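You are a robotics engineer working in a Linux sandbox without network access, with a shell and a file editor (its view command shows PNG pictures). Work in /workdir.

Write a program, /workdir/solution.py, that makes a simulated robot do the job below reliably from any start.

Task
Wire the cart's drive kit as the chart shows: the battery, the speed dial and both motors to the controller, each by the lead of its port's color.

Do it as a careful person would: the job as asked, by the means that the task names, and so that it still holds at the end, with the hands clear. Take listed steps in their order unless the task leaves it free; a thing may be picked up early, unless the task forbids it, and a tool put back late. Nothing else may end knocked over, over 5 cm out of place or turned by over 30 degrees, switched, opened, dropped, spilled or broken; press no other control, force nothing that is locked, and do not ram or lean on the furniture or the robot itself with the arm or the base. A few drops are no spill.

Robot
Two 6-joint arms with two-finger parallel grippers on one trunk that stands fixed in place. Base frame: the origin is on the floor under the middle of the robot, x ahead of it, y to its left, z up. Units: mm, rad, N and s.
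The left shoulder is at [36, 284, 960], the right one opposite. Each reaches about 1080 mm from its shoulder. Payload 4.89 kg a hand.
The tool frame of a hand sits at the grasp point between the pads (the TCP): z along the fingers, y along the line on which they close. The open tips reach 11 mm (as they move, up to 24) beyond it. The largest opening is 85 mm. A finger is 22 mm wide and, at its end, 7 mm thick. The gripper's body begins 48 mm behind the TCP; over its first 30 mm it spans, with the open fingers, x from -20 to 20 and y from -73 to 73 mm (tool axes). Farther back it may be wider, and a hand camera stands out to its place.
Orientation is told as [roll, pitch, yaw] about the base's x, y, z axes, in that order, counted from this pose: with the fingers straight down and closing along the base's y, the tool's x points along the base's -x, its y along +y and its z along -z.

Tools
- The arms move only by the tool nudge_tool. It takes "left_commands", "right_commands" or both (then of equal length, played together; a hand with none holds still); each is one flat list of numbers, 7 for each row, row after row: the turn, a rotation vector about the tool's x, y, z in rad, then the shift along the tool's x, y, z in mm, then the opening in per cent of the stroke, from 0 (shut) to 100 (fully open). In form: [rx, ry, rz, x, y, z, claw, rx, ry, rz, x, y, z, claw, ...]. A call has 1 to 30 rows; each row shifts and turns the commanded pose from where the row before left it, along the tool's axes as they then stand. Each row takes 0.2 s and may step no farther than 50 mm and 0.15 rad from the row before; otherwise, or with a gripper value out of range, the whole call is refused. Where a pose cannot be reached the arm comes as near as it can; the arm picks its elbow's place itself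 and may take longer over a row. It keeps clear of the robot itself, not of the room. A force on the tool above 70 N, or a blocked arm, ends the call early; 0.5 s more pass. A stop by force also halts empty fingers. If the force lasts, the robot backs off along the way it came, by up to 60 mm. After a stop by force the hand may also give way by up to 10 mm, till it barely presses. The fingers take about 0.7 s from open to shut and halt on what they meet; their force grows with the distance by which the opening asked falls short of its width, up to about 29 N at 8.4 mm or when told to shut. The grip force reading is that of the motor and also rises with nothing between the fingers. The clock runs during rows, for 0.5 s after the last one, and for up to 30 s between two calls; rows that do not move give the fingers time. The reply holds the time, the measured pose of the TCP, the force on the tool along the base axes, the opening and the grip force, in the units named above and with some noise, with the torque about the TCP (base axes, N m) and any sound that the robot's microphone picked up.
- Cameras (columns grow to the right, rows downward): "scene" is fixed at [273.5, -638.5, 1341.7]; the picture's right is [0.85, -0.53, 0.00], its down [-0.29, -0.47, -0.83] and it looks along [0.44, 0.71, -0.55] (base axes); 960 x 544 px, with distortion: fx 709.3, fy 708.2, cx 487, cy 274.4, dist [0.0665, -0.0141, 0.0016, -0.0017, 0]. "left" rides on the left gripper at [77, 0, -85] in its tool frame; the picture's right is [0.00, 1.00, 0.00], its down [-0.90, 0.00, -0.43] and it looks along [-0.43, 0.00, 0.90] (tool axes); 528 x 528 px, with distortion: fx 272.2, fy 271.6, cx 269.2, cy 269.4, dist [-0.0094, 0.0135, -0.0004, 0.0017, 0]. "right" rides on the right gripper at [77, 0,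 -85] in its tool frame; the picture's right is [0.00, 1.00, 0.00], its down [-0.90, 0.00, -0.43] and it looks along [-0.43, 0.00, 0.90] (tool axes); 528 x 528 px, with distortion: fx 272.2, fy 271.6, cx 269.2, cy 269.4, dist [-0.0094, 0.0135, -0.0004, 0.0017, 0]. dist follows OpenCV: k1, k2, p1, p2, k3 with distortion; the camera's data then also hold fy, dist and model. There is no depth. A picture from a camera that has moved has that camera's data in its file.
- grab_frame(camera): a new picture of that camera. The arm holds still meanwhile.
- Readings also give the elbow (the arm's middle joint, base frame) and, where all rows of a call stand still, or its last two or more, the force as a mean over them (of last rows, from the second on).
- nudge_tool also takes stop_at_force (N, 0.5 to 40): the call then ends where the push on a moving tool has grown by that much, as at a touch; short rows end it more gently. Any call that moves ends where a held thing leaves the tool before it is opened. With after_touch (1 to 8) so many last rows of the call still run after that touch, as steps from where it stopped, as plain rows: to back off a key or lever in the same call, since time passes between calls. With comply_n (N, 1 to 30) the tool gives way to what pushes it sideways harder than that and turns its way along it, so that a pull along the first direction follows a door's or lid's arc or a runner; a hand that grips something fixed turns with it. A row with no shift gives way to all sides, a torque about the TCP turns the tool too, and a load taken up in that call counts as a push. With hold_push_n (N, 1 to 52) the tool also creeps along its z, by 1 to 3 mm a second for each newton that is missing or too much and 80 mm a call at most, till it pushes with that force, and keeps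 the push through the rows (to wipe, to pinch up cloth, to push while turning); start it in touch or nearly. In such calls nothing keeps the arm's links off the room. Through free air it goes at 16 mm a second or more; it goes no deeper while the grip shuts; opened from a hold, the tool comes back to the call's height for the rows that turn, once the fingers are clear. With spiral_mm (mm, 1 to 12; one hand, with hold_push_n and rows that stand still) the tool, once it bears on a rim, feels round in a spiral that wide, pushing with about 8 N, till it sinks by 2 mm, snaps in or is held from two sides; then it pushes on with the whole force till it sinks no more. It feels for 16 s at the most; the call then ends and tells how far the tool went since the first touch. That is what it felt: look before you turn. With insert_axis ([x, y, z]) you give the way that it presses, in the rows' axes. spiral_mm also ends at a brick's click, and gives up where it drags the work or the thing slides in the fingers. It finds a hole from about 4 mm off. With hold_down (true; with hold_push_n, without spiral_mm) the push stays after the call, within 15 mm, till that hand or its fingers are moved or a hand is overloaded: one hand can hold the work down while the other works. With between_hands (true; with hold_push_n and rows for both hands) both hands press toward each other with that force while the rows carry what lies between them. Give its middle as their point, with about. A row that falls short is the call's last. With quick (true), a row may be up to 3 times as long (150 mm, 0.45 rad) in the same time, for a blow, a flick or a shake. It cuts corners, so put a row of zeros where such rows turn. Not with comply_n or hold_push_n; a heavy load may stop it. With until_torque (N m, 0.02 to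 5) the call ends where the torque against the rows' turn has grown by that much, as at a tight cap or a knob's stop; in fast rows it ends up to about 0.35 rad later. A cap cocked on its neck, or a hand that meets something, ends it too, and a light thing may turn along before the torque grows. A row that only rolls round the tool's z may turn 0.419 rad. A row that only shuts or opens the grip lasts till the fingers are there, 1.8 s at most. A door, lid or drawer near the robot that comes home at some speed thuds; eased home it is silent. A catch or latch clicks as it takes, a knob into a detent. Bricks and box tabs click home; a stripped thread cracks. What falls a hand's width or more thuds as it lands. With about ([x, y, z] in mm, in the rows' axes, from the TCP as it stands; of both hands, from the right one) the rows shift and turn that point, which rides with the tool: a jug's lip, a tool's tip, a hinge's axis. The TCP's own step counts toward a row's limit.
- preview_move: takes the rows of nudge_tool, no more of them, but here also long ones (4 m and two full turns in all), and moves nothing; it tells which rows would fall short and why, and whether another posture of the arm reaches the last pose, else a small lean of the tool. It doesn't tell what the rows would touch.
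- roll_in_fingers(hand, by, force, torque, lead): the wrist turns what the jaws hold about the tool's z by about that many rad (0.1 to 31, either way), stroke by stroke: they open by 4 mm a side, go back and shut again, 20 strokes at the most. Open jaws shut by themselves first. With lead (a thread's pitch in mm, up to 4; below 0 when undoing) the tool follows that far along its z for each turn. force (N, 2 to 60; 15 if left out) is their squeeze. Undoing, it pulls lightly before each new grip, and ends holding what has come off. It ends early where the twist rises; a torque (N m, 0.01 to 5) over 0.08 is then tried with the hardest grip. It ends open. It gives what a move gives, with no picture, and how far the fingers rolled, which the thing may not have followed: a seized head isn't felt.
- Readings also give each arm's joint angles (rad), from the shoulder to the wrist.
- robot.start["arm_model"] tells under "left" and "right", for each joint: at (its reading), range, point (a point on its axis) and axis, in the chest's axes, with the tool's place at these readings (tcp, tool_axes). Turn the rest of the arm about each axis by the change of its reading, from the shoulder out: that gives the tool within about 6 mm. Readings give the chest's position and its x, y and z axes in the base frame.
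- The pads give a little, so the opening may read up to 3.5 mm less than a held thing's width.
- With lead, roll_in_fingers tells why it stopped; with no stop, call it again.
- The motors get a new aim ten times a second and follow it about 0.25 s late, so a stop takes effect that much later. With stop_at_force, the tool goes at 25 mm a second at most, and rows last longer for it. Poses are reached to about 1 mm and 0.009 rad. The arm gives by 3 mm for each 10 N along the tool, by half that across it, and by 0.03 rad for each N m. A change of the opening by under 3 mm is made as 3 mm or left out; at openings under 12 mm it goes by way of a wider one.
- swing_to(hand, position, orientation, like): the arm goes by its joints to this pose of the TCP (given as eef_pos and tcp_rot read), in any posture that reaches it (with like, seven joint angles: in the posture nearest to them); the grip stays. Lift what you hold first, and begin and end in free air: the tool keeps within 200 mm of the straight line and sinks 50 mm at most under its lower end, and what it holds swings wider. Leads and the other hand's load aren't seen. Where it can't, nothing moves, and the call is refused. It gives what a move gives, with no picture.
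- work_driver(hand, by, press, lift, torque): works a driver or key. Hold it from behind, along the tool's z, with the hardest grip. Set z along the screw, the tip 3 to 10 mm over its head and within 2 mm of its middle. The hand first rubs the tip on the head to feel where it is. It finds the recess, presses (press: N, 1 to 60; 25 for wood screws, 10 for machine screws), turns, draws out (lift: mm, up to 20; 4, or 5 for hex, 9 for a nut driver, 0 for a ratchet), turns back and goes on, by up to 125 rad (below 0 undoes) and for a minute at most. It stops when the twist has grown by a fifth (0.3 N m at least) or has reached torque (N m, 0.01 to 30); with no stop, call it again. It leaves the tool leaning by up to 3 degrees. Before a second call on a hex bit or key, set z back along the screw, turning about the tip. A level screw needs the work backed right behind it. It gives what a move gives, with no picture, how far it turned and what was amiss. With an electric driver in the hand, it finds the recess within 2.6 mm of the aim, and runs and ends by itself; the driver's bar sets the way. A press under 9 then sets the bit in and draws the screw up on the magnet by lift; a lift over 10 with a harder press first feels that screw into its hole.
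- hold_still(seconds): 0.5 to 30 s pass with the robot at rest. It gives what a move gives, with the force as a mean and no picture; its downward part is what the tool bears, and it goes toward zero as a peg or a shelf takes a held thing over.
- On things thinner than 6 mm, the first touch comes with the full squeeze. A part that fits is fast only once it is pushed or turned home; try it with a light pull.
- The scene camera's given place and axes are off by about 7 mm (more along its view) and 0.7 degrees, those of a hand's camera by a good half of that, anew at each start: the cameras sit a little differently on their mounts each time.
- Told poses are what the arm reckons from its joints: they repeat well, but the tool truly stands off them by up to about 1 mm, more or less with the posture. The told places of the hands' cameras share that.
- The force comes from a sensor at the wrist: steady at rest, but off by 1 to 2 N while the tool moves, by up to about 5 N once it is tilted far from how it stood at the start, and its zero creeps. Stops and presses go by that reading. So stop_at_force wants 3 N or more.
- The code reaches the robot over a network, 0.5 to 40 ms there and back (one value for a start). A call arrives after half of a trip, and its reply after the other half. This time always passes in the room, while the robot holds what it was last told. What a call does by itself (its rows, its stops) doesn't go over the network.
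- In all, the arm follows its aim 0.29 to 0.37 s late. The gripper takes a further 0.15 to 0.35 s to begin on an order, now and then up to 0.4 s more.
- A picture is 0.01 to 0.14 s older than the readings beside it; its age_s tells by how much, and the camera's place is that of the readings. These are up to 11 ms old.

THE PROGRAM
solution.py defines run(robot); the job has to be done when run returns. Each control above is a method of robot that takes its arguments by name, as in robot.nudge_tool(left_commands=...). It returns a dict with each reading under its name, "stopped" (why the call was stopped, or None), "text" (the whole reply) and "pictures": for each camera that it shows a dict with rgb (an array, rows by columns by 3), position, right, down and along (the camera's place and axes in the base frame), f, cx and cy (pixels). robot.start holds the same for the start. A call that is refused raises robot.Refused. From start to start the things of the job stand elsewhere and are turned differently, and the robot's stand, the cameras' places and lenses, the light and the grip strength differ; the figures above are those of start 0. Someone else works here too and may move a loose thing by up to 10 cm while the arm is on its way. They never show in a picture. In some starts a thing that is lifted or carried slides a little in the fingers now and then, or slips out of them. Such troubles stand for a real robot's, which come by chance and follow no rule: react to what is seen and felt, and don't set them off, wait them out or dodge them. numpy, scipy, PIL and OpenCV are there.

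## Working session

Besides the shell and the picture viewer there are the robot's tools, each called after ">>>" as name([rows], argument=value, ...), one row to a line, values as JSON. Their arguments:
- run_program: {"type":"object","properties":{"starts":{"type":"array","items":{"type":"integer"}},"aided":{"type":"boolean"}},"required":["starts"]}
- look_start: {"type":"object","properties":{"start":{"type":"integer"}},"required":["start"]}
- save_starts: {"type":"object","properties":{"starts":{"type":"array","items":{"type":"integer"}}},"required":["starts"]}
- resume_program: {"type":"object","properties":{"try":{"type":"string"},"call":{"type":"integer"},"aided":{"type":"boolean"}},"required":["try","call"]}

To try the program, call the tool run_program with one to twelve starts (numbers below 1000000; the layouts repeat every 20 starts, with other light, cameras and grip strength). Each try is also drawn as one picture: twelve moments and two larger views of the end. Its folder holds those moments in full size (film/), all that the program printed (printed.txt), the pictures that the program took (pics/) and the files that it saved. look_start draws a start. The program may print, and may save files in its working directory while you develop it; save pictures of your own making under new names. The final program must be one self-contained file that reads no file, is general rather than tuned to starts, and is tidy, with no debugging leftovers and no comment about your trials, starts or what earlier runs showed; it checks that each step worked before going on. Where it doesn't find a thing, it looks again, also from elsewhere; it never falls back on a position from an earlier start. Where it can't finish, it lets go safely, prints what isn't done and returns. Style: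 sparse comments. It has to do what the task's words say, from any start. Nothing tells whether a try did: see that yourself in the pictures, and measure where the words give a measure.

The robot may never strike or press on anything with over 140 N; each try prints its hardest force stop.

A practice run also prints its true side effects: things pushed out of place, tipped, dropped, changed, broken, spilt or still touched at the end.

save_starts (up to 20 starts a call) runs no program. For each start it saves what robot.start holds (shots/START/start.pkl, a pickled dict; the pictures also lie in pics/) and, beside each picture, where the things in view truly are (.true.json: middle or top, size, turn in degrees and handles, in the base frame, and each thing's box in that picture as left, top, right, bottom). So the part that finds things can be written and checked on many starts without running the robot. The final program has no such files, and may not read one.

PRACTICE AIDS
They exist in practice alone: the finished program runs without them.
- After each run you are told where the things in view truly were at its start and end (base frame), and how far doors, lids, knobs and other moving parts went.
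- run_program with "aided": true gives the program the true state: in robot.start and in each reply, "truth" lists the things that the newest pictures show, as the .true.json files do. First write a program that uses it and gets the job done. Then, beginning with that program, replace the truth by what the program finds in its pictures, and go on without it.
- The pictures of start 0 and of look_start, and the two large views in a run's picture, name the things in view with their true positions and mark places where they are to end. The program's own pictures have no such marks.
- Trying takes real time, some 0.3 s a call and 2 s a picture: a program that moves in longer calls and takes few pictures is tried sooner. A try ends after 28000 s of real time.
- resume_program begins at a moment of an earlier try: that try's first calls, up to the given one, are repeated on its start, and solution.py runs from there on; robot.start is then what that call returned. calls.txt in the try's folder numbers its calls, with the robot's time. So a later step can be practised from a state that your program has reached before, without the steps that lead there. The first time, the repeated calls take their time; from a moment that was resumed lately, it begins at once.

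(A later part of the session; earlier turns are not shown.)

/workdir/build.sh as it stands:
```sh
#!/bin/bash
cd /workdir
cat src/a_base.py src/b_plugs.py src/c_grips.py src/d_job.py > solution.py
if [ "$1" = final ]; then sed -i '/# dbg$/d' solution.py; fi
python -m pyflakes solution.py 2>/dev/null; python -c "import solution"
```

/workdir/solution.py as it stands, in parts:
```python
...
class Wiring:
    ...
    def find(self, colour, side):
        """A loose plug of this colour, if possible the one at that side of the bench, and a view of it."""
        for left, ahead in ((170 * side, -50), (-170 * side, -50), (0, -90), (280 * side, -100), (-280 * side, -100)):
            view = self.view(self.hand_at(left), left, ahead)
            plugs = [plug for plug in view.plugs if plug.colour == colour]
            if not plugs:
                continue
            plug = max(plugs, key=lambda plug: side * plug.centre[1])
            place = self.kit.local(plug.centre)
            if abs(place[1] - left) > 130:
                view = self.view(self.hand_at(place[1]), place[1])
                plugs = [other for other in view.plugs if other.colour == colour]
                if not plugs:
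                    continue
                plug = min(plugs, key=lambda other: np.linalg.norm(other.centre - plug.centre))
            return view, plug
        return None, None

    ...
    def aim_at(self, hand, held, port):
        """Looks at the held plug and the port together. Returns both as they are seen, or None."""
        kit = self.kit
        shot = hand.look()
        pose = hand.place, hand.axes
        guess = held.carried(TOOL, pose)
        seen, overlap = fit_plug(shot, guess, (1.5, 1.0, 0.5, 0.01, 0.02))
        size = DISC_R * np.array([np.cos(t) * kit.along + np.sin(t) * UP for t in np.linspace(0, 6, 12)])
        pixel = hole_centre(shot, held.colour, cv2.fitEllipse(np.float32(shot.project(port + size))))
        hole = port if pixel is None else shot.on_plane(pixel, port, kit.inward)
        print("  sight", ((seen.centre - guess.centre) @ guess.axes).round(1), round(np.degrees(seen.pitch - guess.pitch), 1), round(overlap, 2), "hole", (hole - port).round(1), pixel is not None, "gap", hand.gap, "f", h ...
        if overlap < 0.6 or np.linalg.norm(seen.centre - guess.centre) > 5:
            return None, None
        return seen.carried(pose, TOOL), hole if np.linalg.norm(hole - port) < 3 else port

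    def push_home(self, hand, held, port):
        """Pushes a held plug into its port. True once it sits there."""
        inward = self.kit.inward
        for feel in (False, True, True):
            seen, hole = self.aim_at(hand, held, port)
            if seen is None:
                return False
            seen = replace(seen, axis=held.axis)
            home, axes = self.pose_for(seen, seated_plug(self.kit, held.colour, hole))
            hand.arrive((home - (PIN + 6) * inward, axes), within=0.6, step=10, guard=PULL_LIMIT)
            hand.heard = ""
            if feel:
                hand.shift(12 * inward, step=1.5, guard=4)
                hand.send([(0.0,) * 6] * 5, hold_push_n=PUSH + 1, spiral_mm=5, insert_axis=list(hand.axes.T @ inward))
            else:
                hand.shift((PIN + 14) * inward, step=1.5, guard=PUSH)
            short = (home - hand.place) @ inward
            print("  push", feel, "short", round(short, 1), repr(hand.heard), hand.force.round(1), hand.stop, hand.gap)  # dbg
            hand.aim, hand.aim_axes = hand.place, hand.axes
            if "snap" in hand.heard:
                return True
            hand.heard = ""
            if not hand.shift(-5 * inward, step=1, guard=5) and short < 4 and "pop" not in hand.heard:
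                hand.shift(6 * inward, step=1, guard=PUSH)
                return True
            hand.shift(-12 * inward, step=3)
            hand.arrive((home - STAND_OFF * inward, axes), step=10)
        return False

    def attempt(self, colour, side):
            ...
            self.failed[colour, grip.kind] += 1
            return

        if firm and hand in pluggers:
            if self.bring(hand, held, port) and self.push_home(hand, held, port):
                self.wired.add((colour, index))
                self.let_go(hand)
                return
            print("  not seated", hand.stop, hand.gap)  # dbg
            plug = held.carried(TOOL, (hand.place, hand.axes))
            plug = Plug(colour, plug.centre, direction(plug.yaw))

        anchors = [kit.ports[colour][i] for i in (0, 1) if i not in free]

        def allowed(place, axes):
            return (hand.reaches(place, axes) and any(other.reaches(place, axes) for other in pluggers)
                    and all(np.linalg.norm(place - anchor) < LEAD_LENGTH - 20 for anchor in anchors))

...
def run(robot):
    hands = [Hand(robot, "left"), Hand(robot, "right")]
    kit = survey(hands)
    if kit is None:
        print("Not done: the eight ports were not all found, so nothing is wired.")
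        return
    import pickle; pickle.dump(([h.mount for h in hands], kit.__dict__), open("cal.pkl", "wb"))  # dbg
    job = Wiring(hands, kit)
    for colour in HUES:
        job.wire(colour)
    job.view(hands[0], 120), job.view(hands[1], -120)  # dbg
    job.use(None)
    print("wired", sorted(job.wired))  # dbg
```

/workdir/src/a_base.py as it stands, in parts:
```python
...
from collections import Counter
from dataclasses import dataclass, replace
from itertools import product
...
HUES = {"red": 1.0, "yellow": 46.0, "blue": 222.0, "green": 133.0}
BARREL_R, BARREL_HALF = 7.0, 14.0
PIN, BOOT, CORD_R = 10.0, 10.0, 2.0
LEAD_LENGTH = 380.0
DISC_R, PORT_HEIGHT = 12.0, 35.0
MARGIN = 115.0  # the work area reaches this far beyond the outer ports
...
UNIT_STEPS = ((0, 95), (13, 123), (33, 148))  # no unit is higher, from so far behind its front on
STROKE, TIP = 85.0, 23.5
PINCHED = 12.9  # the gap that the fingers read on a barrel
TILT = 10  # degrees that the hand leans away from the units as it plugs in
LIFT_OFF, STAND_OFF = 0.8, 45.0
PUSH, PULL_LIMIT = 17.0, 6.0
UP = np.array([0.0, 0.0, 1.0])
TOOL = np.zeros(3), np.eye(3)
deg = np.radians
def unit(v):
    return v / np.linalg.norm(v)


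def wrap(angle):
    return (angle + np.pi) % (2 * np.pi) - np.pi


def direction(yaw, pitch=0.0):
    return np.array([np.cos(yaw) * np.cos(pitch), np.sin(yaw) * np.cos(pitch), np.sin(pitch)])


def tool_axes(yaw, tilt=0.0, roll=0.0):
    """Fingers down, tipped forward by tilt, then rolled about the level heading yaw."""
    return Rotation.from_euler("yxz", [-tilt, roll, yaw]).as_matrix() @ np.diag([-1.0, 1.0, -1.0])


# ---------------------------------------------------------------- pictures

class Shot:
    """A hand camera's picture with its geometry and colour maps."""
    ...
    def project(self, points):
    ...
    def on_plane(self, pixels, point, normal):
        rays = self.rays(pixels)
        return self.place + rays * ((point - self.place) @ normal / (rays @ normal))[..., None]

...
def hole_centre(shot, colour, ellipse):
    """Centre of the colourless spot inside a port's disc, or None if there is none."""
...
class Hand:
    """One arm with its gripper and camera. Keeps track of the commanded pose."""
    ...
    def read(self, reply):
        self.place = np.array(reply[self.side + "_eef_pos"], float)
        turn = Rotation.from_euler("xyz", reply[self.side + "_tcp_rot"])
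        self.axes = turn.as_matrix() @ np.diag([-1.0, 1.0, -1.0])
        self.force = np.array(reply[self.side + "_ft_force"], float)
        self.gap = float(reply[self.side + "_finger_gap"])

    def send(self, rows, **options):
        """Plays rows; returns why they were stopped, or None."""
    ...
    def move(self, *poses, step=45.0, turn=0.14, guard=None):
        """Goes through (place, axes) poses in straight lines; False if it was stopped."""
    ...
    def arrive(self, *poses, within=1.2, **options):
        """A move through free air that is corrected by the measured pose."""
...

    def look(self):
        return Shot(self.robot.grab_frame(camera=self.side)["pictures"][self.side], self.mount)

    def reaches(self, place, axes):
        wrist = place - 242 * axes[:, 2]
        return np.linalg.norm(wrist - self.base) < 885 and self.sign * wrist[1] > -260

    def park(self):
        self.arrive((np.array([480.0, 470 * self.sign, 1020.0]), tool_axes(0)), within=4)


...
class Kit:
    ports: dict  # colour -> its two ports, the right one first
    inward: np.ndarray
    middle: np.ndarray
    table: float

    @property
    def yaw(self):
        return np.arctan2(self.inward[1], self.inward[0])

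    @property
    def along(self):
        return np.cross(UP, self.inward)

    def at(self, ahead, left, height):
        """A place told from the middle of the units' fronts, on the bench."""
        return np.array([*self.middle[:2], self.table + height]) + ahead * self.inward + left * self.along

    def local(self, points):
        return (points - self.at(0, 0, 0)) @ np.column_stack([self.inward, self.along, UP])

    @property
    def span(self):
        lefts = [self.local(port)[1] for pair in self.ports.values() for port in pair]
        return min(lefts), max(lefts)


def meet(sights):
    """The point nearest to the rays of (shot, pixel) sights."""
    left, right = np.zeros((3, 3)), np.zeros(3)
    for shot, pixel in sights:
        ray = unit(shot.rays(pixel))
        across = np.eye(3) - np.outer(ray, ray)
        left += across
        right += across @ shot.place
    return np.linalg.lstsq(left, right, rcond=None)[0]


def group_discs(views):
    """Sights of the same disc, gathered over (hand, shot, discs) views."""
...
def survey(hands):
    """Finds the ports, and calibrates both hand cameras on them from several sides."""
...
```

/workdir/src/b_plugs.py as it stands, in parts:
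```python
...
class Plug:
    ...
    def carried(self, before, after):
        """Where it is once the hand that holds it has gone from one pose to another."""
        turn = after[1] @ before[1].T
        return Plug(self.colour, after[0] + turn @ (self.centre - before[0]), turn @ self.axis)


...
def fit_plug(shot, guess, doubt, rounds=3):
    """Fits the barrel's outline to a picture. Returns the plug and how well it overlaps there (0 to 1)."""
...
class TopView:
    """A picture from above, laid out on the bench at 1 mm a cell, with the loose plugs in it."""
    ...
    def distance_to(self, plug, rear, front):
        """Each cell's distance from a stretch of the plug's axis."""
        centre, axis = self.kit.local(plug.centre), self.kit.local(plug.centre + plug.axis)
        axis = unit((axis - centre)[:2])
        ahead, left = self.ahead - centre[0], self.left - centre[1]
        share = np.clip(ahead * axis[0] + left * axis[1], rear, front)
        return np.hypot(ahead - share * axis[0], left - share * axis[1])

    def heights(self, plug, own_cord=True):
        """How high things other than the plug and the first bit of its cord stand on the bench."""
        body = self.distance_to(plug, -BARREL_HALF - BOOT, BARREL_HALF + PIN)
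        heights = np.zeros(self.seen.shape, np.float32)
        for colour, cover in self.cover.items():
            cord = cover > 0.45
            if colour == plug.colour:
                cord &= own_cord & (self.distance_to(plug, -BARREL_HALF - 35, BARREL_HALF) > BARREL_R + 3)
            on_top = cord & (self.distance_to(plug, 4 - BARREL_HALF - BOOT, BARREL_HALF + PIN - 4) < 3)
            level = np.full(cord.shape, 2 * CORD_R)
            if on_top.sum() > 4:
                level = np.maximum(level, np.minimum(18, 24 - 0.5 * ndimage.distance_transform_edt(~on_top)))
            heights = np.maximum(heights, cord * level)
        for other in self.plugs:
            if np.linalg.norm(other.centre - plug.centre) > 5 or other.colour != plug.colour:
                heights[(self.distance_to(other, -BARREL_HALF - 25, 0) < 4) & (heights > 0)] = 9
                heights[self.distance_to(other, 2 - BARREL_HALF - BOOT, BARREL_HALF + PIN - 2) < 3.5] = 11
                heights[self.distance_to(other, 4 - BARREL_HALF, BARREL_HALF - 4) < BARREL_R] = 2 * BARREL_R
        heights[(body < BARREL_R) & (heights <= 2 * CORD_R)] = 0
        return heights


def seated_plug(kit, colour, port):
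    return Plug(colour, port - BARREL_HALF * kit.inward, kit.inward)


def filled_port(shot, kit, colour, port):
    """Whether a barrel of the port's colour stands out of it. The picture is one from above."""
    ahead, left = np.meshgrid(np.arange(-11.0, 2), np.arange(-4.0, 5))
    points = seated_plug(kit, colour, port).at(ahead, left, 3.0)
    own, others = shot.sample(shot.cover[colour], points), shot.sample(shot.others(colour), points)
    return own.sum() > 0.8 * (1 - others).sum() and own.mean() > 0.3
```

View /workdir/v/a.jpg

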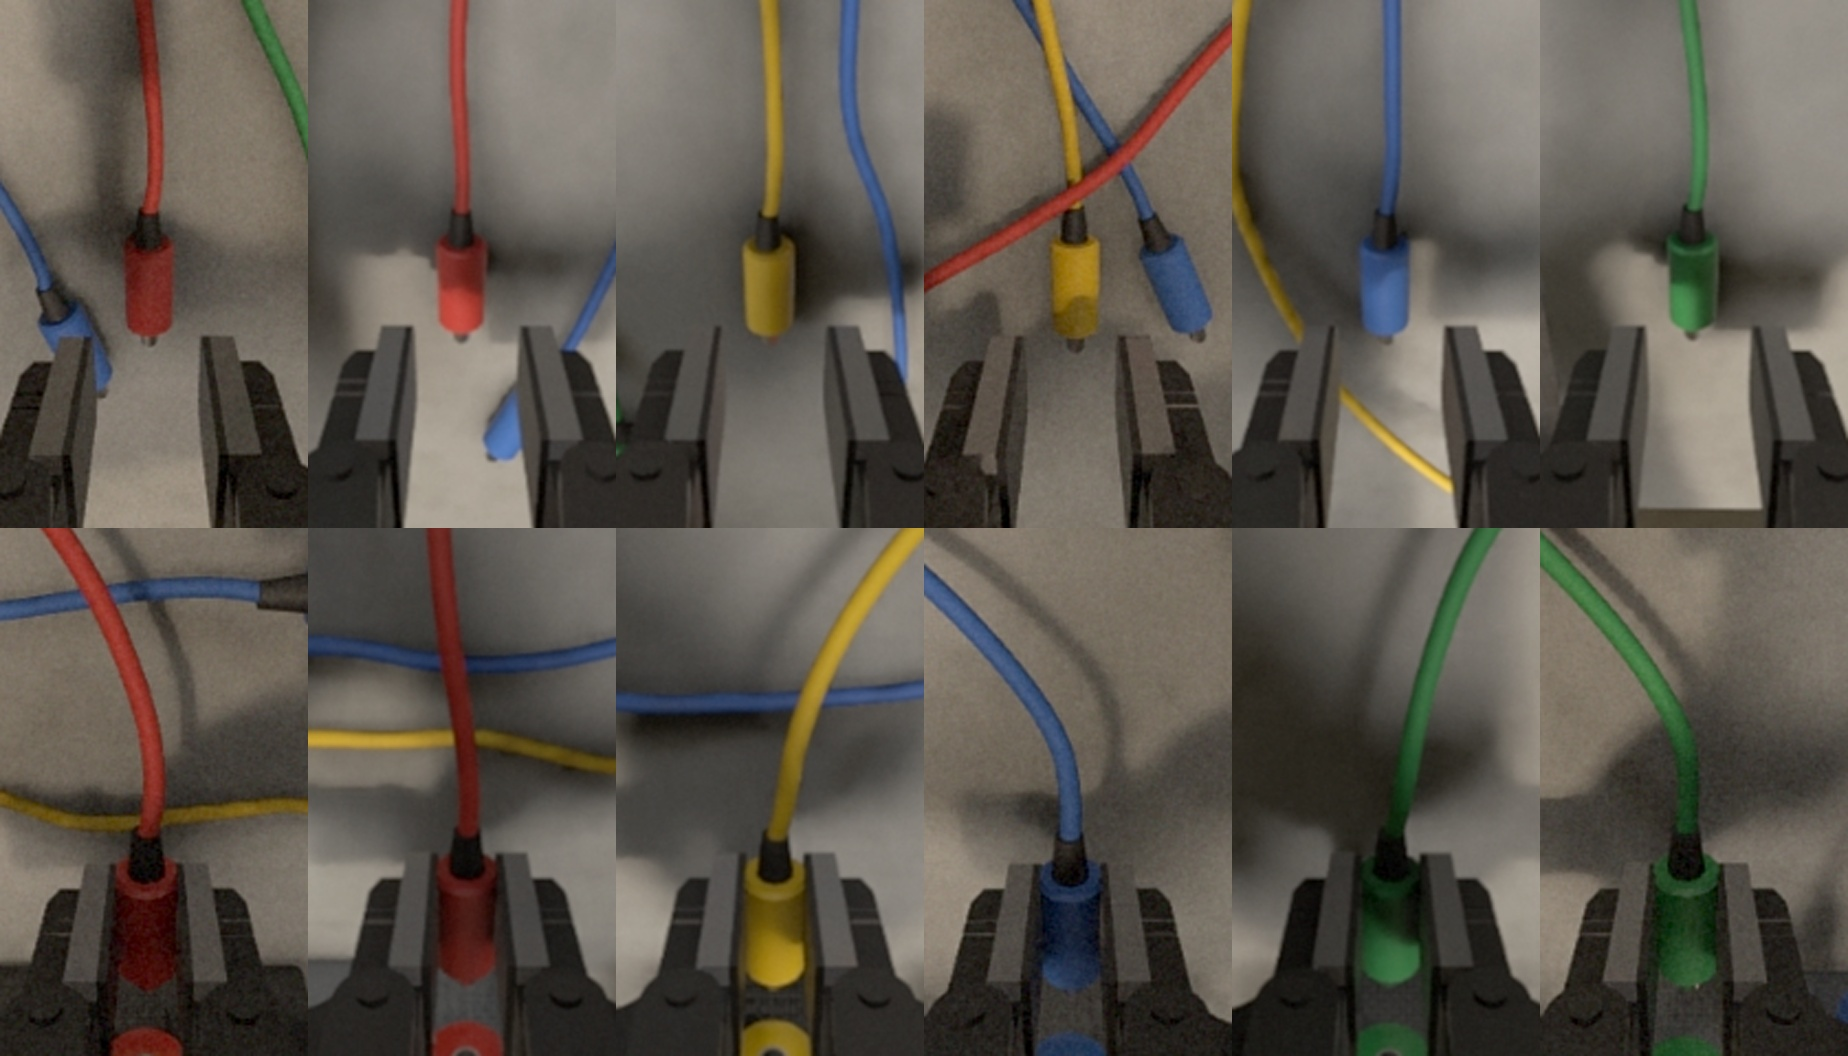

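```bash
cd /workdir && cat > src/c_grips.py <<'E'


# ---------------------------------------------------------------- grips

@dataclass
class Grip:
    place: np.ndarray
    axes: np.ndarray
    opening: float
    width: float
    firm: bool  # deep and straight enough to push the plug home
    score: float
    kind: tuple


def gripper_outline(opening):
    """Points on the outside of the gripper and its camera, in the tool frame."""
    half = opening / 2
    corners = np.array([(11, half + 7, TIP), (8, half + 13, 18), (8, half + 13, -15), (14, half + 29, -20),
                        (20, half + 41, -45), (20, 66, -70), (20, 66, -78), (27, 27, -130)])
    edge = np.concatenate([np.linspace(a, b, 5) for a, b in zip(corners, corners[1:])])
    boxes = np.array([(-57, 21, -80), (-57, 21, -122), (67, 21, -86), (94, 21, -86), (94, 21, -114)])
    side = np.concatenate([edge, edge * (-1, 1, 1), boxes])
    return np.concatenate([side, side * (1, -1, 1)])


def finger_soles(opening, width):
    """Points under the fingers, over the whole way that they close."""
    half = opening / 2
    soles = [(x, y, TIP) for x in np.linspace(-11, 11, 12) for y in np.linspace(width / 2 + 0.5, half + 7, 8)]
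    soles += [(x, half + y, 18) for x in np.linspace(-8, 8, 7) for y in (9, 11, 13)]
    return np.concatenate([soles, np.array(soles) * (1, -1, 1)])


def clearance(kit, points):
    """The least distance of points from the units, the seated plugs and what stands beside the work."""
    local = kit.local(points)
    ahead, left, height = local.T
    right_end, left_end = kit.span
    beyond = np.maximum(right_end - left, left - left_end)
    gaps = [np.maximum.reduce([front - ahead, height - top, beyond - 50]) for front, top in UNIT_STEPS]
    gaps += [90 - ahead, np.maximum(left_end + 88 - left, height - 55)]
    for colour, index in kit.filled:
        offset = local - kit.local(kit.ports[colour][index])
        offset[:, 0] -= np.clip(offset[:, 0], -2 * BARREL_HALF - BOOT, 0)
        gaps.append(np.linalg.norm(offset, axis=1) - BARREL_R)
    return np.min(gaps)


def lowest_grip(view, heights, point, axes, soles):
    """The deepest place for the hand round a point, and how far its tips then reach past the point."""
    level = point - TIP * axes[:, 2]
    under = level + soles @ axes.T
    depth = np.min(under[:, 2] - view.kit.table - view.read(heights, under) - LIFT_OFF) / -axes[2, 2]
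    return level + depth * axes[:, 2], depth


def plan_grips(view, plug):
    """All ways to take a plug that keep clear of the things round it."""
    heights, grips = view.heights(plug), []
    holds = [(ahead, 2 * BARREL_R, opening) for ahead in (-3, 1, -7, 6, -11) for opening in (22, 19)]
    holds.append((-BARREL_HALF - 13, 8, 14))
    for (ahead, width, opening), tilt, back in product(holds, (TILT, 0), (False, True)):
        soles, outline = finger_soles(opening, width), gripper_outline(opening)
        yaw = wrap(plug.yaw + back * np.pi)
        if abs(yaw) > deg(150):
            continue
        for roll in (0, 5, -5, 10, -10, 15, -15, 20, -20, 25, -25, 30, -30):
            axes = tool_axes(yaw, deg(tilt), deg(roll))
            place, depth = lowest_grip(view, heights, plug.at(ahead), axes, soles)
            if depth < -1.5 or (room := clearance(view.kit, place + outline @ axes.T)) < 2:
                continue
            firm = tilt == TILT and not back and -7 <= ahead <= 1 and abs(roll) <= 5 and depth > 2.4 and room > 4
            score = (min(depth, 4.5) + 0.3 * min(room, 10) + 0.3 * (opening == 22)
                     - 0.1 * abs(ahead + 3) - 0.02 * abs(roll) - 0.5 * back)
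            grips.append(Grip(place, axes, opening, width, firm, score, (ahead, tilt, roll, back)))
    return grips


def plan_pulls(view, colour, end, port):
    """Ways to draw a lead along by its cord, as (grip, shift), till its end lies where the grip was."""
    kit, heights = view.kit, view.heights(Plug(colour, end, view.kit.inward), own=False)
    room = ndimage.distance_transform_edt((heights == 0) & view.seen)
    own = view.cover[colour] > 0.45
    cells = np.column_stack([view.ahead[own], view.left[own]])
    soles, outline, pulls = finger_soles(18, 2 * CORD_R), gripper_outline(18), []
    for cell in cells[::25]:
        near = cells[np.linalg.norm(cells - cell, axis=1) < 16]
        spread, ways = np.linalg.eigh(np.cov(near.T) if len(near) > 40 else np.zeros((2, 2)))
        point = kit.at(*near.mean(0), CORD_R)
        length = np.linalg.norm(end - point)
        if spread[0] > 9 or spread[1] < 60 or length < 40:
            continue
        axis = ways[0, 1] * kit.inward + ways[1, 1] * kit.along
        axis *= np.sign(axis @ (end - point))
        ahead, left, _ = kit.local(point)
        goal = kit.local(point - min(length, 180) * axis)
        shift = kit.at(np.clip(goal[0], -160, -95), goal[1], CORD_R) - point
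        yaw = np.arctan(axis[1] / (axis[0] + 1e-9))
        for roll in (0, 6, -6, 12, -12):
            axes = tool_axes(yaw, 0, deg(roll))
            place, depth = lowest_grip(view, heights, point, axes, soles)
            if depth > -1.2 and clearance(kit, place + outline @ axes.T) > 3:
                cost = (0.4 * length + abs(left - kit.local(port)[1]) + 8 * max(24 - view.read(room, point[None])[0], 0)
                        + 2 * max(ahead + 85, 0) + 2 * max(-200 - ahead, 0) + 3 * abs(roll))
                kind = (round(ahead / 25), round(left / 25))
                pulls.append((Grip(place, axes, 18, 2 * CORD_R, False, -cost / 30, kind), shift))
                break
    return pulls


def free_spot(view, plug, allowed):
    """The nearest place where the plug can be laid with room all round for a firm grip."""
    kit = view.kit
    room = ndimage.distance_transform_edt((view.heights(plug, own=False) == 0) & view.seen)
    right_end, left_end = kit.span
    ahead, left = np.meshgrid(np.arange(-195.0, -74, 5), np.arange(right_end - 60, left_end + 45, 5))
    spots = kit.at(0, 0, BARREL_R) + ahead.reshape(-1, 1) * kit.inward + left.reshape(-1, 1) * kit.along
    way = spots - plug.centre
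    detour = 120 * kit.strands_between(kit.local(plug.centre)[1], left.ravel())
    travel = np.linalg.norm(way, axis=1) + 1.5 * np.clip(-way @ plug.axis, 0, None) + detour
    heading = np.clip(wrap(plug.yaw - kit.yaw), -deg(110), deg(110)) + kit.yaw
    options = []
    for yaw in heading + deg((0, 25, -25)):
        axis, side = direction(yaw), direction(yaw + np.pi / 2)
        beside = np.min([view.read(room, spots + a * axis + b * side) for a in (-11, -3, 5) for b in (-13, 0, 13)], 0)
        ends = np.min([view.read(room, spots + a * axis) for a in (-30, -20, 20)], 0)
        cramp = 12 * np.clip(18 - beside, 0, None) + 80 * (beside < 9) + 5 * np.clip(12 - ends, 0, None)
        options += zip(travel + cramp + 25 * abs(yaw - heading), spots, [yaw] * len(spots))
    for _, spot, yaw in sorted(options, key=lambda option: option[0]):
        laid = Plug(plug.colour, spot, direction(yaw))
        if allowed(laid):
            place, axes = firm_pose(laid)
            if clearance(kit, place + gripper_outline(22) @ axes.T) > 14:
                return laid
    return None


def firm_pose(plug):
    axes = tool_axes(plug.yaw, deg(TILT))
    return plug.at(-3.0) - 19 * axes[:, 2], axes


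def pose_for(held, goal):
    """The hand's pose that brings a plug, given in the tool frame, to the goal."""
    back = held.axis[0] > 0
    forward = -held.axis if back else held.axis
    axes = tool_axes(goal.yaw + back * np.pi, np.arctan2(forward[2], -forward[0]))
    return goal.centre - axes @ held.centre, axes
E
cat > src/d_job.py <<'E'


# ---------------------------------------------------------------- the job

class Wiring:
    def __init__(self, hands, kit):
        self.hands, self.kit = hands, kit
        self.working = None
        self.tried = Counter()

    def use(self, hand):
        if self.working not in (None, hand):
            self.working.park()
        self.working = hand

    def view(self, left, ahead=-50.0):
        if not self.working or self.working.sign * left < -40:
            self.use(self.hands[0] if left > 0 else self.hands[1])
        hand = self.working
        hand.opening = STROKE
        hand.arrive((self.kit.at(ahead, left, 230), tool_axes(self.kit.yaw)), within=4)
        view = TopView(hand.look(), self.kit)
        print("view", hand.side, round(left), [(p.colour[0], *self.kit.local(p.centre)[:2].round().astype(int).tolist(), round(np.degrees(p.yaw))) for p in view.plugs])  # dbg
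        return view

    def find(self, colour, side):
        """A loose plug of this colour, if possible the one at that side of the bench, and a view of it."""
        first = 170.0 * side
        for anchor in self.kit.anchors(colour):
            first = np.clip(self.kit.local(anchor)[1] + 300 * side, -170, 170)
        for left, ahead in ((first, -50), (first - 200 * side, -85), (-200 * side, -60), (290 * side, -85)):
            view = self.view(left, ahead)
            plug = max(view.loose(colour), key=lambda plug: side * plug.centre[1], default=None)
            if plug and abs(self.kit.local(plug.centre)[1] - left) > 130:
                view = self.view(self.kit.local(plug.centre)[1])
                plug = min(view.loose(colour), key=lambda new: np.linalg.norm(new.centre - plug.centre), default=None)
            if plug:
                return view, plug
        return None, None

    def choose(self, colour, grips, pluggers=()):
        """The best (hand, grip) that is in reach; what was tried before counts for less."""
        options = [(grip.score - 1.5 * self.tried[colour, grip.kind] + 0.2 * (hand is self.working)
                    + 10 * (grip.firm and hand in pluggers), hand, grip)
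                   for grip in grips for hand in self.hands if hand.reaches(grip.place, grip.axes)]
        if not options:
            print("  no grip")  # dbg
            return None, None
        _, hand, grip = max(options, key=lambda option: option[0])
        self.tried[colour, grip.kind] += 1
        print(" ", colour, hand.side, "grip", grip.kind, grip.opening, grip.firm, round(grip.score, 1))  # dbg
        return hand, grip

    def back_off(self, hand):
        out = hand.aim - 70 * hand.aim_axes[:, 2]
        hand.move((out, hand.aim_axes), (at_least(out, self.kit.table + 170), hand.aim_axes))

    def let_go(self, hand, opening=22.0):
        hand.grip(opening)
        self.back_off(hand)

    def hover(self, hand, grip):
        self.use(hand)
        hand.opening = grip.opening
        over = grip.place - 120 * grip.axes[:, 2]
        return hand.arrive((at_least(over, self.kit.table + 190), grip.axes), (over, grip.axes),
                           (grip.place - 48 * grip.axes[:, 2], grip.axes), within=2)

    def close(self, hand, grip):
        """Lowers the fingers till they touch and shuts them. True if they then hold something."""
        along = grip.axes[:, 2]
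        hand.arrive((grip.place - 28 * along, grip.axes), within=0.7)
        if hand.shift(22 * along, step=5, guard=5):
            hand.shift(((grip.place - hand.aim) @ along + 3.5) * along, step=1.5, guard=4)
        print("  touch", hand.stop is not None, "past", round((hand.place - grip.place) @ along, 1), end="")  # dbg
        if (hand.place - grip.place) @ along < -6:
            return False
        hand.shift(-LIFT_OFF * along)
        hand.grip(0)
        print("  gap", hand.gap, hand.force.round(1))  # dbg
        if 0.4 * grip.width < hand.gap < grip.width + 5:
            return True
        hand.grip(grip.opening)
        return False

    def take(self, hand, plug, grip):
        """Grips a plug where a last look finds it. Returns it in the tool frame, or None."""
        if self.hover(hand, grip):
            seen, overlap = fit_plug(hand.look(), plug, (3, 3, 0.1, 0.1, 0.01))
            turn = wrap(seen.yaw - plug.yaw)
            print("  hover", ((seen.centre - plug.centre) @ plug.axes).round(1), round(np.degrees(turn), 1), round(overlap, 2), end="")  # dbg
            if overlap > 0.6 and np.linalg.norm(seen.centre - plug.centre) < 6 and abs(turn) < deg(12):
                spin = Rotation.from_rotvec(turn * UP).as_matrix()
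                grip = replace(grip, place=seen.centre + spin @ (grip.place - plug.centre), axes=spin @ grip.axes)
                if self.close(hand, grip):
                    held = seen.carried((hand.place, hand.axes), TOOL)
                    return Plug(plug.colour, held.centre * (1, 0, 1), unit(held.axis * (1, 0, 1)))
        print("  not taken")  # dbg
        self.back_off(hand)
        return None

    def carry(self, hand, held, goal, height):
        """Carries a held plug to above the goal, round the front of wired loops that are in the way."""
        kit = self.kit
        place, axes = pose_for(held, goal)
        lifted = hand.aim - 25 * hand.aim_axes[:, 2]
        start, end = kit.local(lifted), kit.local(place)
        height += end[2] - kit.local(goal.centre)[2]
        turned = partly(hand.aim_axes, axes, 0.5)
        if kit.strands_between(start[1], end[1]):
            way = [(kit.at(min(start[0], -110), start[1], height + 15), partly(hand.aim_axes, axes, 0.15)),
                   (kit.at(-205, 0.8 * start[1] + 0.2 * end[1], height + 15), turned),
                   (kit.at(-205, end[1], height + 15), partly(hand.aim_axes, axes, 0.8))]
        else:
            way = [(kit.at(min(start[0], -80), 0.8 * start[1] + 0.2 * end[1], height), hand.aim_axes),
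                   (kit.at(min(end[0], -90), end[1], height), turned)]
        poses = [(lifted, hand.aim_axes), *way, (kit.at(min(end[0], -75), end[1], height), axes)]
        arrived = hand.move(*poses, step=10, turn=0.1, guard=PULL_LIMIT)
        print("  carried", arrived, hand.gap, hand.stop, hand.heard) if not arrived or hand.heard else 0  # dbg
        return arrived and hand.holding

    def set_down(self, hand, height):
        if hand.holding:
            if hand.shift(UP * min(height + 4 - hand.aim[2], 0), step=5, guard=5):
                hand.shift(-6 * UP, step=1.5, guard=4)
            hand.shift(LIFT_OFF * UP)
        self.let_go(hand)

    def lay(self, hand, held, view, plug, allowed):
        """Lays a held plug in a free spot near where it is."""
        kit = self.kit
        now = held.carried(TOOL, (hand.place, hand.axes))

        def possible(laid):
            slack = all(np.linalg.norm(laid.at(-BARREL_HALF - BOOT) - anchor) < LEAD_LENGTH - 30
                        for anchor in kit.anchors(held.colour))
            return slack and allowed(laid) and hand.reaches(*pose_for(held, laid))

        goal = free_spot(view, plug, Plug(held.colour, now.centre, direction(now.yaw)), possible) if hand.holding else None
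        print("  lay", goal and (kit.local(goal.centre).round(), round(np.degrees(goal.yaw))))  # dbg
        if goal:
            self.carry(hand, held, goal, 32)
        self.set_down(hand, kit.table + TIP + 2)

    def aim_at(self, hand, held, port):
        """Looks at the held plug and the port together. Returns both as they are seen, or None."""
        kit = self.kit
        shot = hand.look()
        pose = hand.place, hand.axes
        guess = held.carried(TOOL, pose)
        seen, overlap = fit_plug(shot, guess, (1.5, 1.0, 0.1, 0.01, 0.01))
        rim = DISC_R * np.array([np.cos(t) * kit.along + np.sin(t) * UP for t in np.linspace(0, 6, 12)])
        pixel = hole_centre(shot, held.colour, cv2.fitEllipse(np.float32(shot.project(port + rim))))
        hole = port if pixel is None else shot.on_plane(pixel, port, kit.inward)
        print("  sight", ((seen.centre - guess.centre) @ guess.axes).round(1), round(overlap, 2), "hole", (hole - port)[1:].round(1), pixel is not None, "gap", hand.gap)  # dbg
        import pickle; pickle.dump((held.__dict__, pose, port, hand.side), open("sight%03d.pkl" % sum(self.tried.values()), "ab"))  # dbg
        if overlap < 0.6 or np.linalg.norm(seen.centre - guess.centre) > 5:
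            return None, None
        seen = replace(seen.carried(pose, TOOL), axis=held.axis)
        return seen, hole if np.linalg.norm(hole - port) < 3 else port

    def push_home(self, hand, held, port):
        """Pushes a held plug into its port. True once it sits there."""
        inward = self.kit.inward
        for feel in (False, True, True):
            home, axes = pose_for(held, seated_plug(self.kit, held.colour, port))
            if not hand.arrive((home - STAND_OFF * inward, axes), within=2, step=10, guard=PULL_LIMIT):
                return False
            seen, hole = self.aim_at(hand, held, port)
            if seen is None:
                return False
            home, axes = pose_for(seen, seated_plug(self.kit, held.colour, hole))
            hand.arrive((home - (PIN + 6) * inward, axes), within=0.6, step=10, guard=PULL_LIMIT)
            hand.heard = ""
            free = hand.force  # dbg
            if feel:
                hand.shift(12 * inward, step=1.5, guard=4)
                hand.send([(0.0,) * 6] * 5, hold_push_n=PUSH + 1, spiral_mm=5, insert_axis=list(hand.axes.T @ inward))
            else:
                hand.shift((PIN + 14) * inward, step=1.5, guard=PUSH)
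            print("  push", hand.side, feel, "off", (hand.place - home).round(1), hand.heard.split(), (hand.force - free).round(1), hand.gap)  # dbg
            hand.aim, hand.aim_axes = hand.place, hand.axes
            deep, snapped, hand.heard = (home - hand.place) @ inward < 4, "snap" in hand.heard, ""
            if snapped:
                return True
            if not hand.shift(-5 * inward, step=1, guard=5) and deep and "pop" not in hand.heard:
                hand.shift(6 * inward, step=1, guard=PUSH)
                return True
            hand.shift(-14 * inward, step=3)
        return False

    def pull(self, colour, side, plug, port):
        """Draws a lead along by its cord, to bring an end that can't be taken or seen into the open."""
        kit = self.kit
        target = kit.local(port)[1]
        view = self.view((kit.local(plug.centre)[1] + target) / 2 if plug else target, -75)
        if plug:
            end = plug.centre
        else:
            own = view.cover[colour] > 0.45
            cells = kit.at(0, 0, CORD_R) + view.ahead[own, None] * kit.inward + view.left[own, None] * kit.along
            if len(cells) < 100:
                return
            origin = (kit.anchors(colour) or [kit.at(-100, -500 * side, 0)])[0]
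            end = cells[np.linalg.norm(cells - origin, axis=1).argmax()]
            end = end + 40 * unit(end - origin) * (1, 1, 0)
        pulls = plan_pulls(view, colour, end, port)
        hand, grip = self.choose(colour, [grip for grip, _ in pulls])
        if grip is None:
            return
        if self.hover(hand, grip) and self.close(hand, grip):
            shift = next(shift for other, shift in pulls if other is grip)
            lifted = hand.aim - 18 * grip.axes[:, 2]
            ok = hand.move((lifted, grip.axes), (lifted + shift, grip.axes), step=10, guard=PULL_LIMIT)
            print("  pulled", kit.local(grip.place).round(), shift.round(), ok, hand.stop)  # dbg
            self.set_down(hand, kit.table + TIP + 2)
        else:
            self.back_off(hand)

    def attempt(self, colour, side):
        """One go at one end of a lead: seats its plug, or moves it to where it is better to take."""
        kit = self.kit
        free = kit.free(colour)
        view, plug = self.find(colour, side)
        index = free[-1] if (plug.axis @ kit.along if plug else side) > 0 else free[0]
        port = kit.ports[colour][index]
        pluggers = [hand for hand in self.hands if hand.reaches(*firm_pose(seated_plug(kit, colour, port)))]
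        hand, grip = self.choose(colour, plan_grips(view, plug) if plug else [], pluggers)
        if grip is None:
            self.pull(colour, side, plug, port)
            return
        held = self.take(hand, plug, grip)
        if held is None:
            return
        firm = grip.firm and abs(hand.gap - PINCHED) < 1.2 and held.centre[2] < TIP - 1.5
        if firm and hand in pluggers:
            if self.carry(hand, held, seated_plug(kit, colour, port), 60) and self.push_home(hand, held, port):
                kit.filled.add((colour, index))
                self.let_go(hand)
                return
            print("  not seated", hand.stop, hand.gap)  # dbg
        self.lay(hand, held, view, plug, lambda laid: any(other.reaches(*firm_pose(laid)) for other in pluggers))

    def make_way(self, colour, side, first):
        """Draws a lead's end out of the stretch that the loop of an earlier lead is going to cover."""
        kit = self.kit
        edge = max(side * kit.local(port)[1] for port in kit.ports[first]) + 60
        for _ in range(2):
            view, plug = self.find(colour, side)
            if plug is None or side * kit.local(plug.centre)[1] > edge:
                return
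            hand, grip = self.choose(colour, plan_grips(view, plug))
            if grip and (held := self.take(hand, plug, grip)):
                self.lay(hand, held, view, plug, lambda laid: side * kit.local(laid.centre)[1] > edge + 20)

    def wire(self, colour):
        for _ in range(9):
            free = self.kit.free(colour)
            if not free:
                return
            self.attempt(colour, FIRST_SIDE[colour] if len(free) == 2 else 2 * free[0] - 1)

    def check(self):
        """Looks at every port, and keeps as filled those in which a plug of their colour sits."""
        kit = self.kit
        right_end, left_end = kit.span
        lefts = np.linspace(right_end + 70, left_end - 70, 3)
        shots = [self.view(left, -40).shot for left in lefts]
        for colour, index in product(HUES, (0, 1)):
            port = kit.ports[colour][index]
            shot = shots[np.abs(lefts - kit.local(port)[1]).argmin()]
            print("check", colour, index, filled_port(shot, kit, colour, port), end="; ")  # dbg


FIRST_SIDE = {"red": 1, "yellow": -1, "blue": 1, "green": -1}


def run(robot):
    hands = [Hand(robot, "left"), Hand(robot, "right")]
    kit = survey(hands)
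    if kit is None:
        print("Not done: the eight ports were not all found, so nothing is wired.")
        return
    import pickle; pickle.dump(([h.mount for h in hands], kit.__dict__), open("cal.pkl", "wb"))  # dbg
    job = Wiring(hands, kit)
    job.make_way("blue", 1, "red")
    for colour in HUES:
        job.wire(colour)
    job.check()
    job.use(None)
    print("\n" * 60, "wired", len(kit.filled), "grips", sum(job.tried.values()))  # dbg
E
python - <<'E'
s=open('src/a_base.py').read()
s=s.replace("12.0, 35.0","12.0, 36.0").replace("[480.0, 470 * self.sign, 1020.0]","[660.0, 440 * self.sign, 1055.0]")
s=s.replace("from dataclasses import dataclass, replace","from dataclasses import dataclass, field, replace")
s=s.replace('''

# ---------------------------------------------------------------- pictures''','''

def partly(axes, goal_axes, share):
    return axes @ Rotation.from_rotvec(share * Rotation.from_matrix(axes.T @ goal_axes).as_rotvec()).as_matrix()


def at_least(place, height):
    return np.array([*place[:2], max(place[2], height)])


# ---------------------------------------------------------------- pictures''')
s=s.replace('''    def look(self):''','''    @property
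    def holding(self):
        return self.opening == 0 and self.gap > 1.5

    def look(self):''')
s=s.replace('''    table: float

''','''    table: float
    filled: set = field(default_factory=set)  # (colour, index) of the ports that hold their plug

''')
s=s.replace('''        return min(lefts), max(lefts)
''','''        return min(lefts), max(lefts)

    def free(self, colour):
        return [index for index in (0, 1) if (colour, index) not in self.filled]

    def anchors(self, colour):
        """Where the cord leaves the seated plugs of a lead."""
        return [port - (2 * BARREL_HALF + BOOT) * self.inward
                for index, port in enumerate(self.ports[colour]) if (colour, index) in self.filled]

    def strands_between(self, start, end):
        """Whether a wired lead runs out from the units between two places along them."""
        lefts = [self.local(port)[1] for colour in HUES if not self.free(colour) for port in self.ports[colour]]
        return np.any([np.zeros_like(end, bool)] + [(start - left) * (end - left) < 0 for left in lefts], axis=0)
''')
open('src/a_base.py','w').write(s)
s=open('src/b_plugs.py').read()
a=s.index('    def heights('); b=s.index('def seated_plug')
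s=s[:a]+'''    def loose(self, colour):
        return [plug for plug in self.plugs if plug.colour == colour]

    def heights(self, plug, own=True):
        """How high things stand on the bench, but for the plug and the first bit (or all) of its cord."""
        body = self.distance_to(plug, -BARREL_HALF - BOOT, BARREL_HALF + PIN)
        across = self.distance_to(plug, 4 - BARREL_HALF - BOOT, BARREL_HALF + PIN - 4) < 3
        heights = np.zeros(self.seen.shape, np.float32)
        for colour, cover in self.cover.items():
            cord, level = cover > 0.45, np.full(cover.shape, 2 * CORD_R)
            if colour == plug.colour:
                cord &= own & (self.distance_to(plug, -BARREL_HALF - 35, BARREL_HALF) > BARREL_R + 3)
            elif self.kit.anchors(colour):
                level = np.clip(PORT_HEIGHT + 0.25 * (self.ahead + 50), level, PORT_HEIGHT)
            if (cord & across).sum() > 4:
                level = np.maximum(level, np.minimum(18, 24 - 0.5 * ndimage.distance_transform_edt(~(cord & across))))
            heights = np.maximum(heights, cord * level)
        for other in self.plugs:
            if np.linalg.norm(other.centre - plug.centre) > 5 or other.colour != plug.colour:
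                shape = np.select([self.distance_to(other, 4 - BARREL_HALF, BARREL_HALF - 4) < BARREL_R,
                                   self.distance_to(other, 2 - BARREL_HALF - BOOT, BARREL_HALF + PIN - 2) < 3.5,
                                   (self.distance_to(other, -BARREL_HALF - 25, 0) < 4) & (heights > 0)], [14, 11, 9])
                heights = np.maximum(heights, shape)
        heights[(body < BARREL_R) & (heights <= 2 * CORD_R)] = 0
        return heights


'''+s[b:]
open('src/b_plugs.py','w').write(s)
s=open('src/c_grips.py').read()
s=s.replace('''def free_spot(view, plug, allowed):
    """The nearest place where the plug can be laid with room all round for a firm grip."""
    kit = view.kit
    room = ndimage.distance_transform_edt((view.heights(plug, own=False) == 0) & view.seen)''','''def free_spot(view, taken, plug, allowed):
    """The place nearest to a plug where it can be laid with room all round. The view still shows it as taken."""
    kit = view.kit
    room = ndimage.distance_transform_edt((view.heights(taken, own=False) == 0) & view.seen)''')
open('src/c_grips.py','w').write(s)
E
./build.sh
```

```text
(no output)
```

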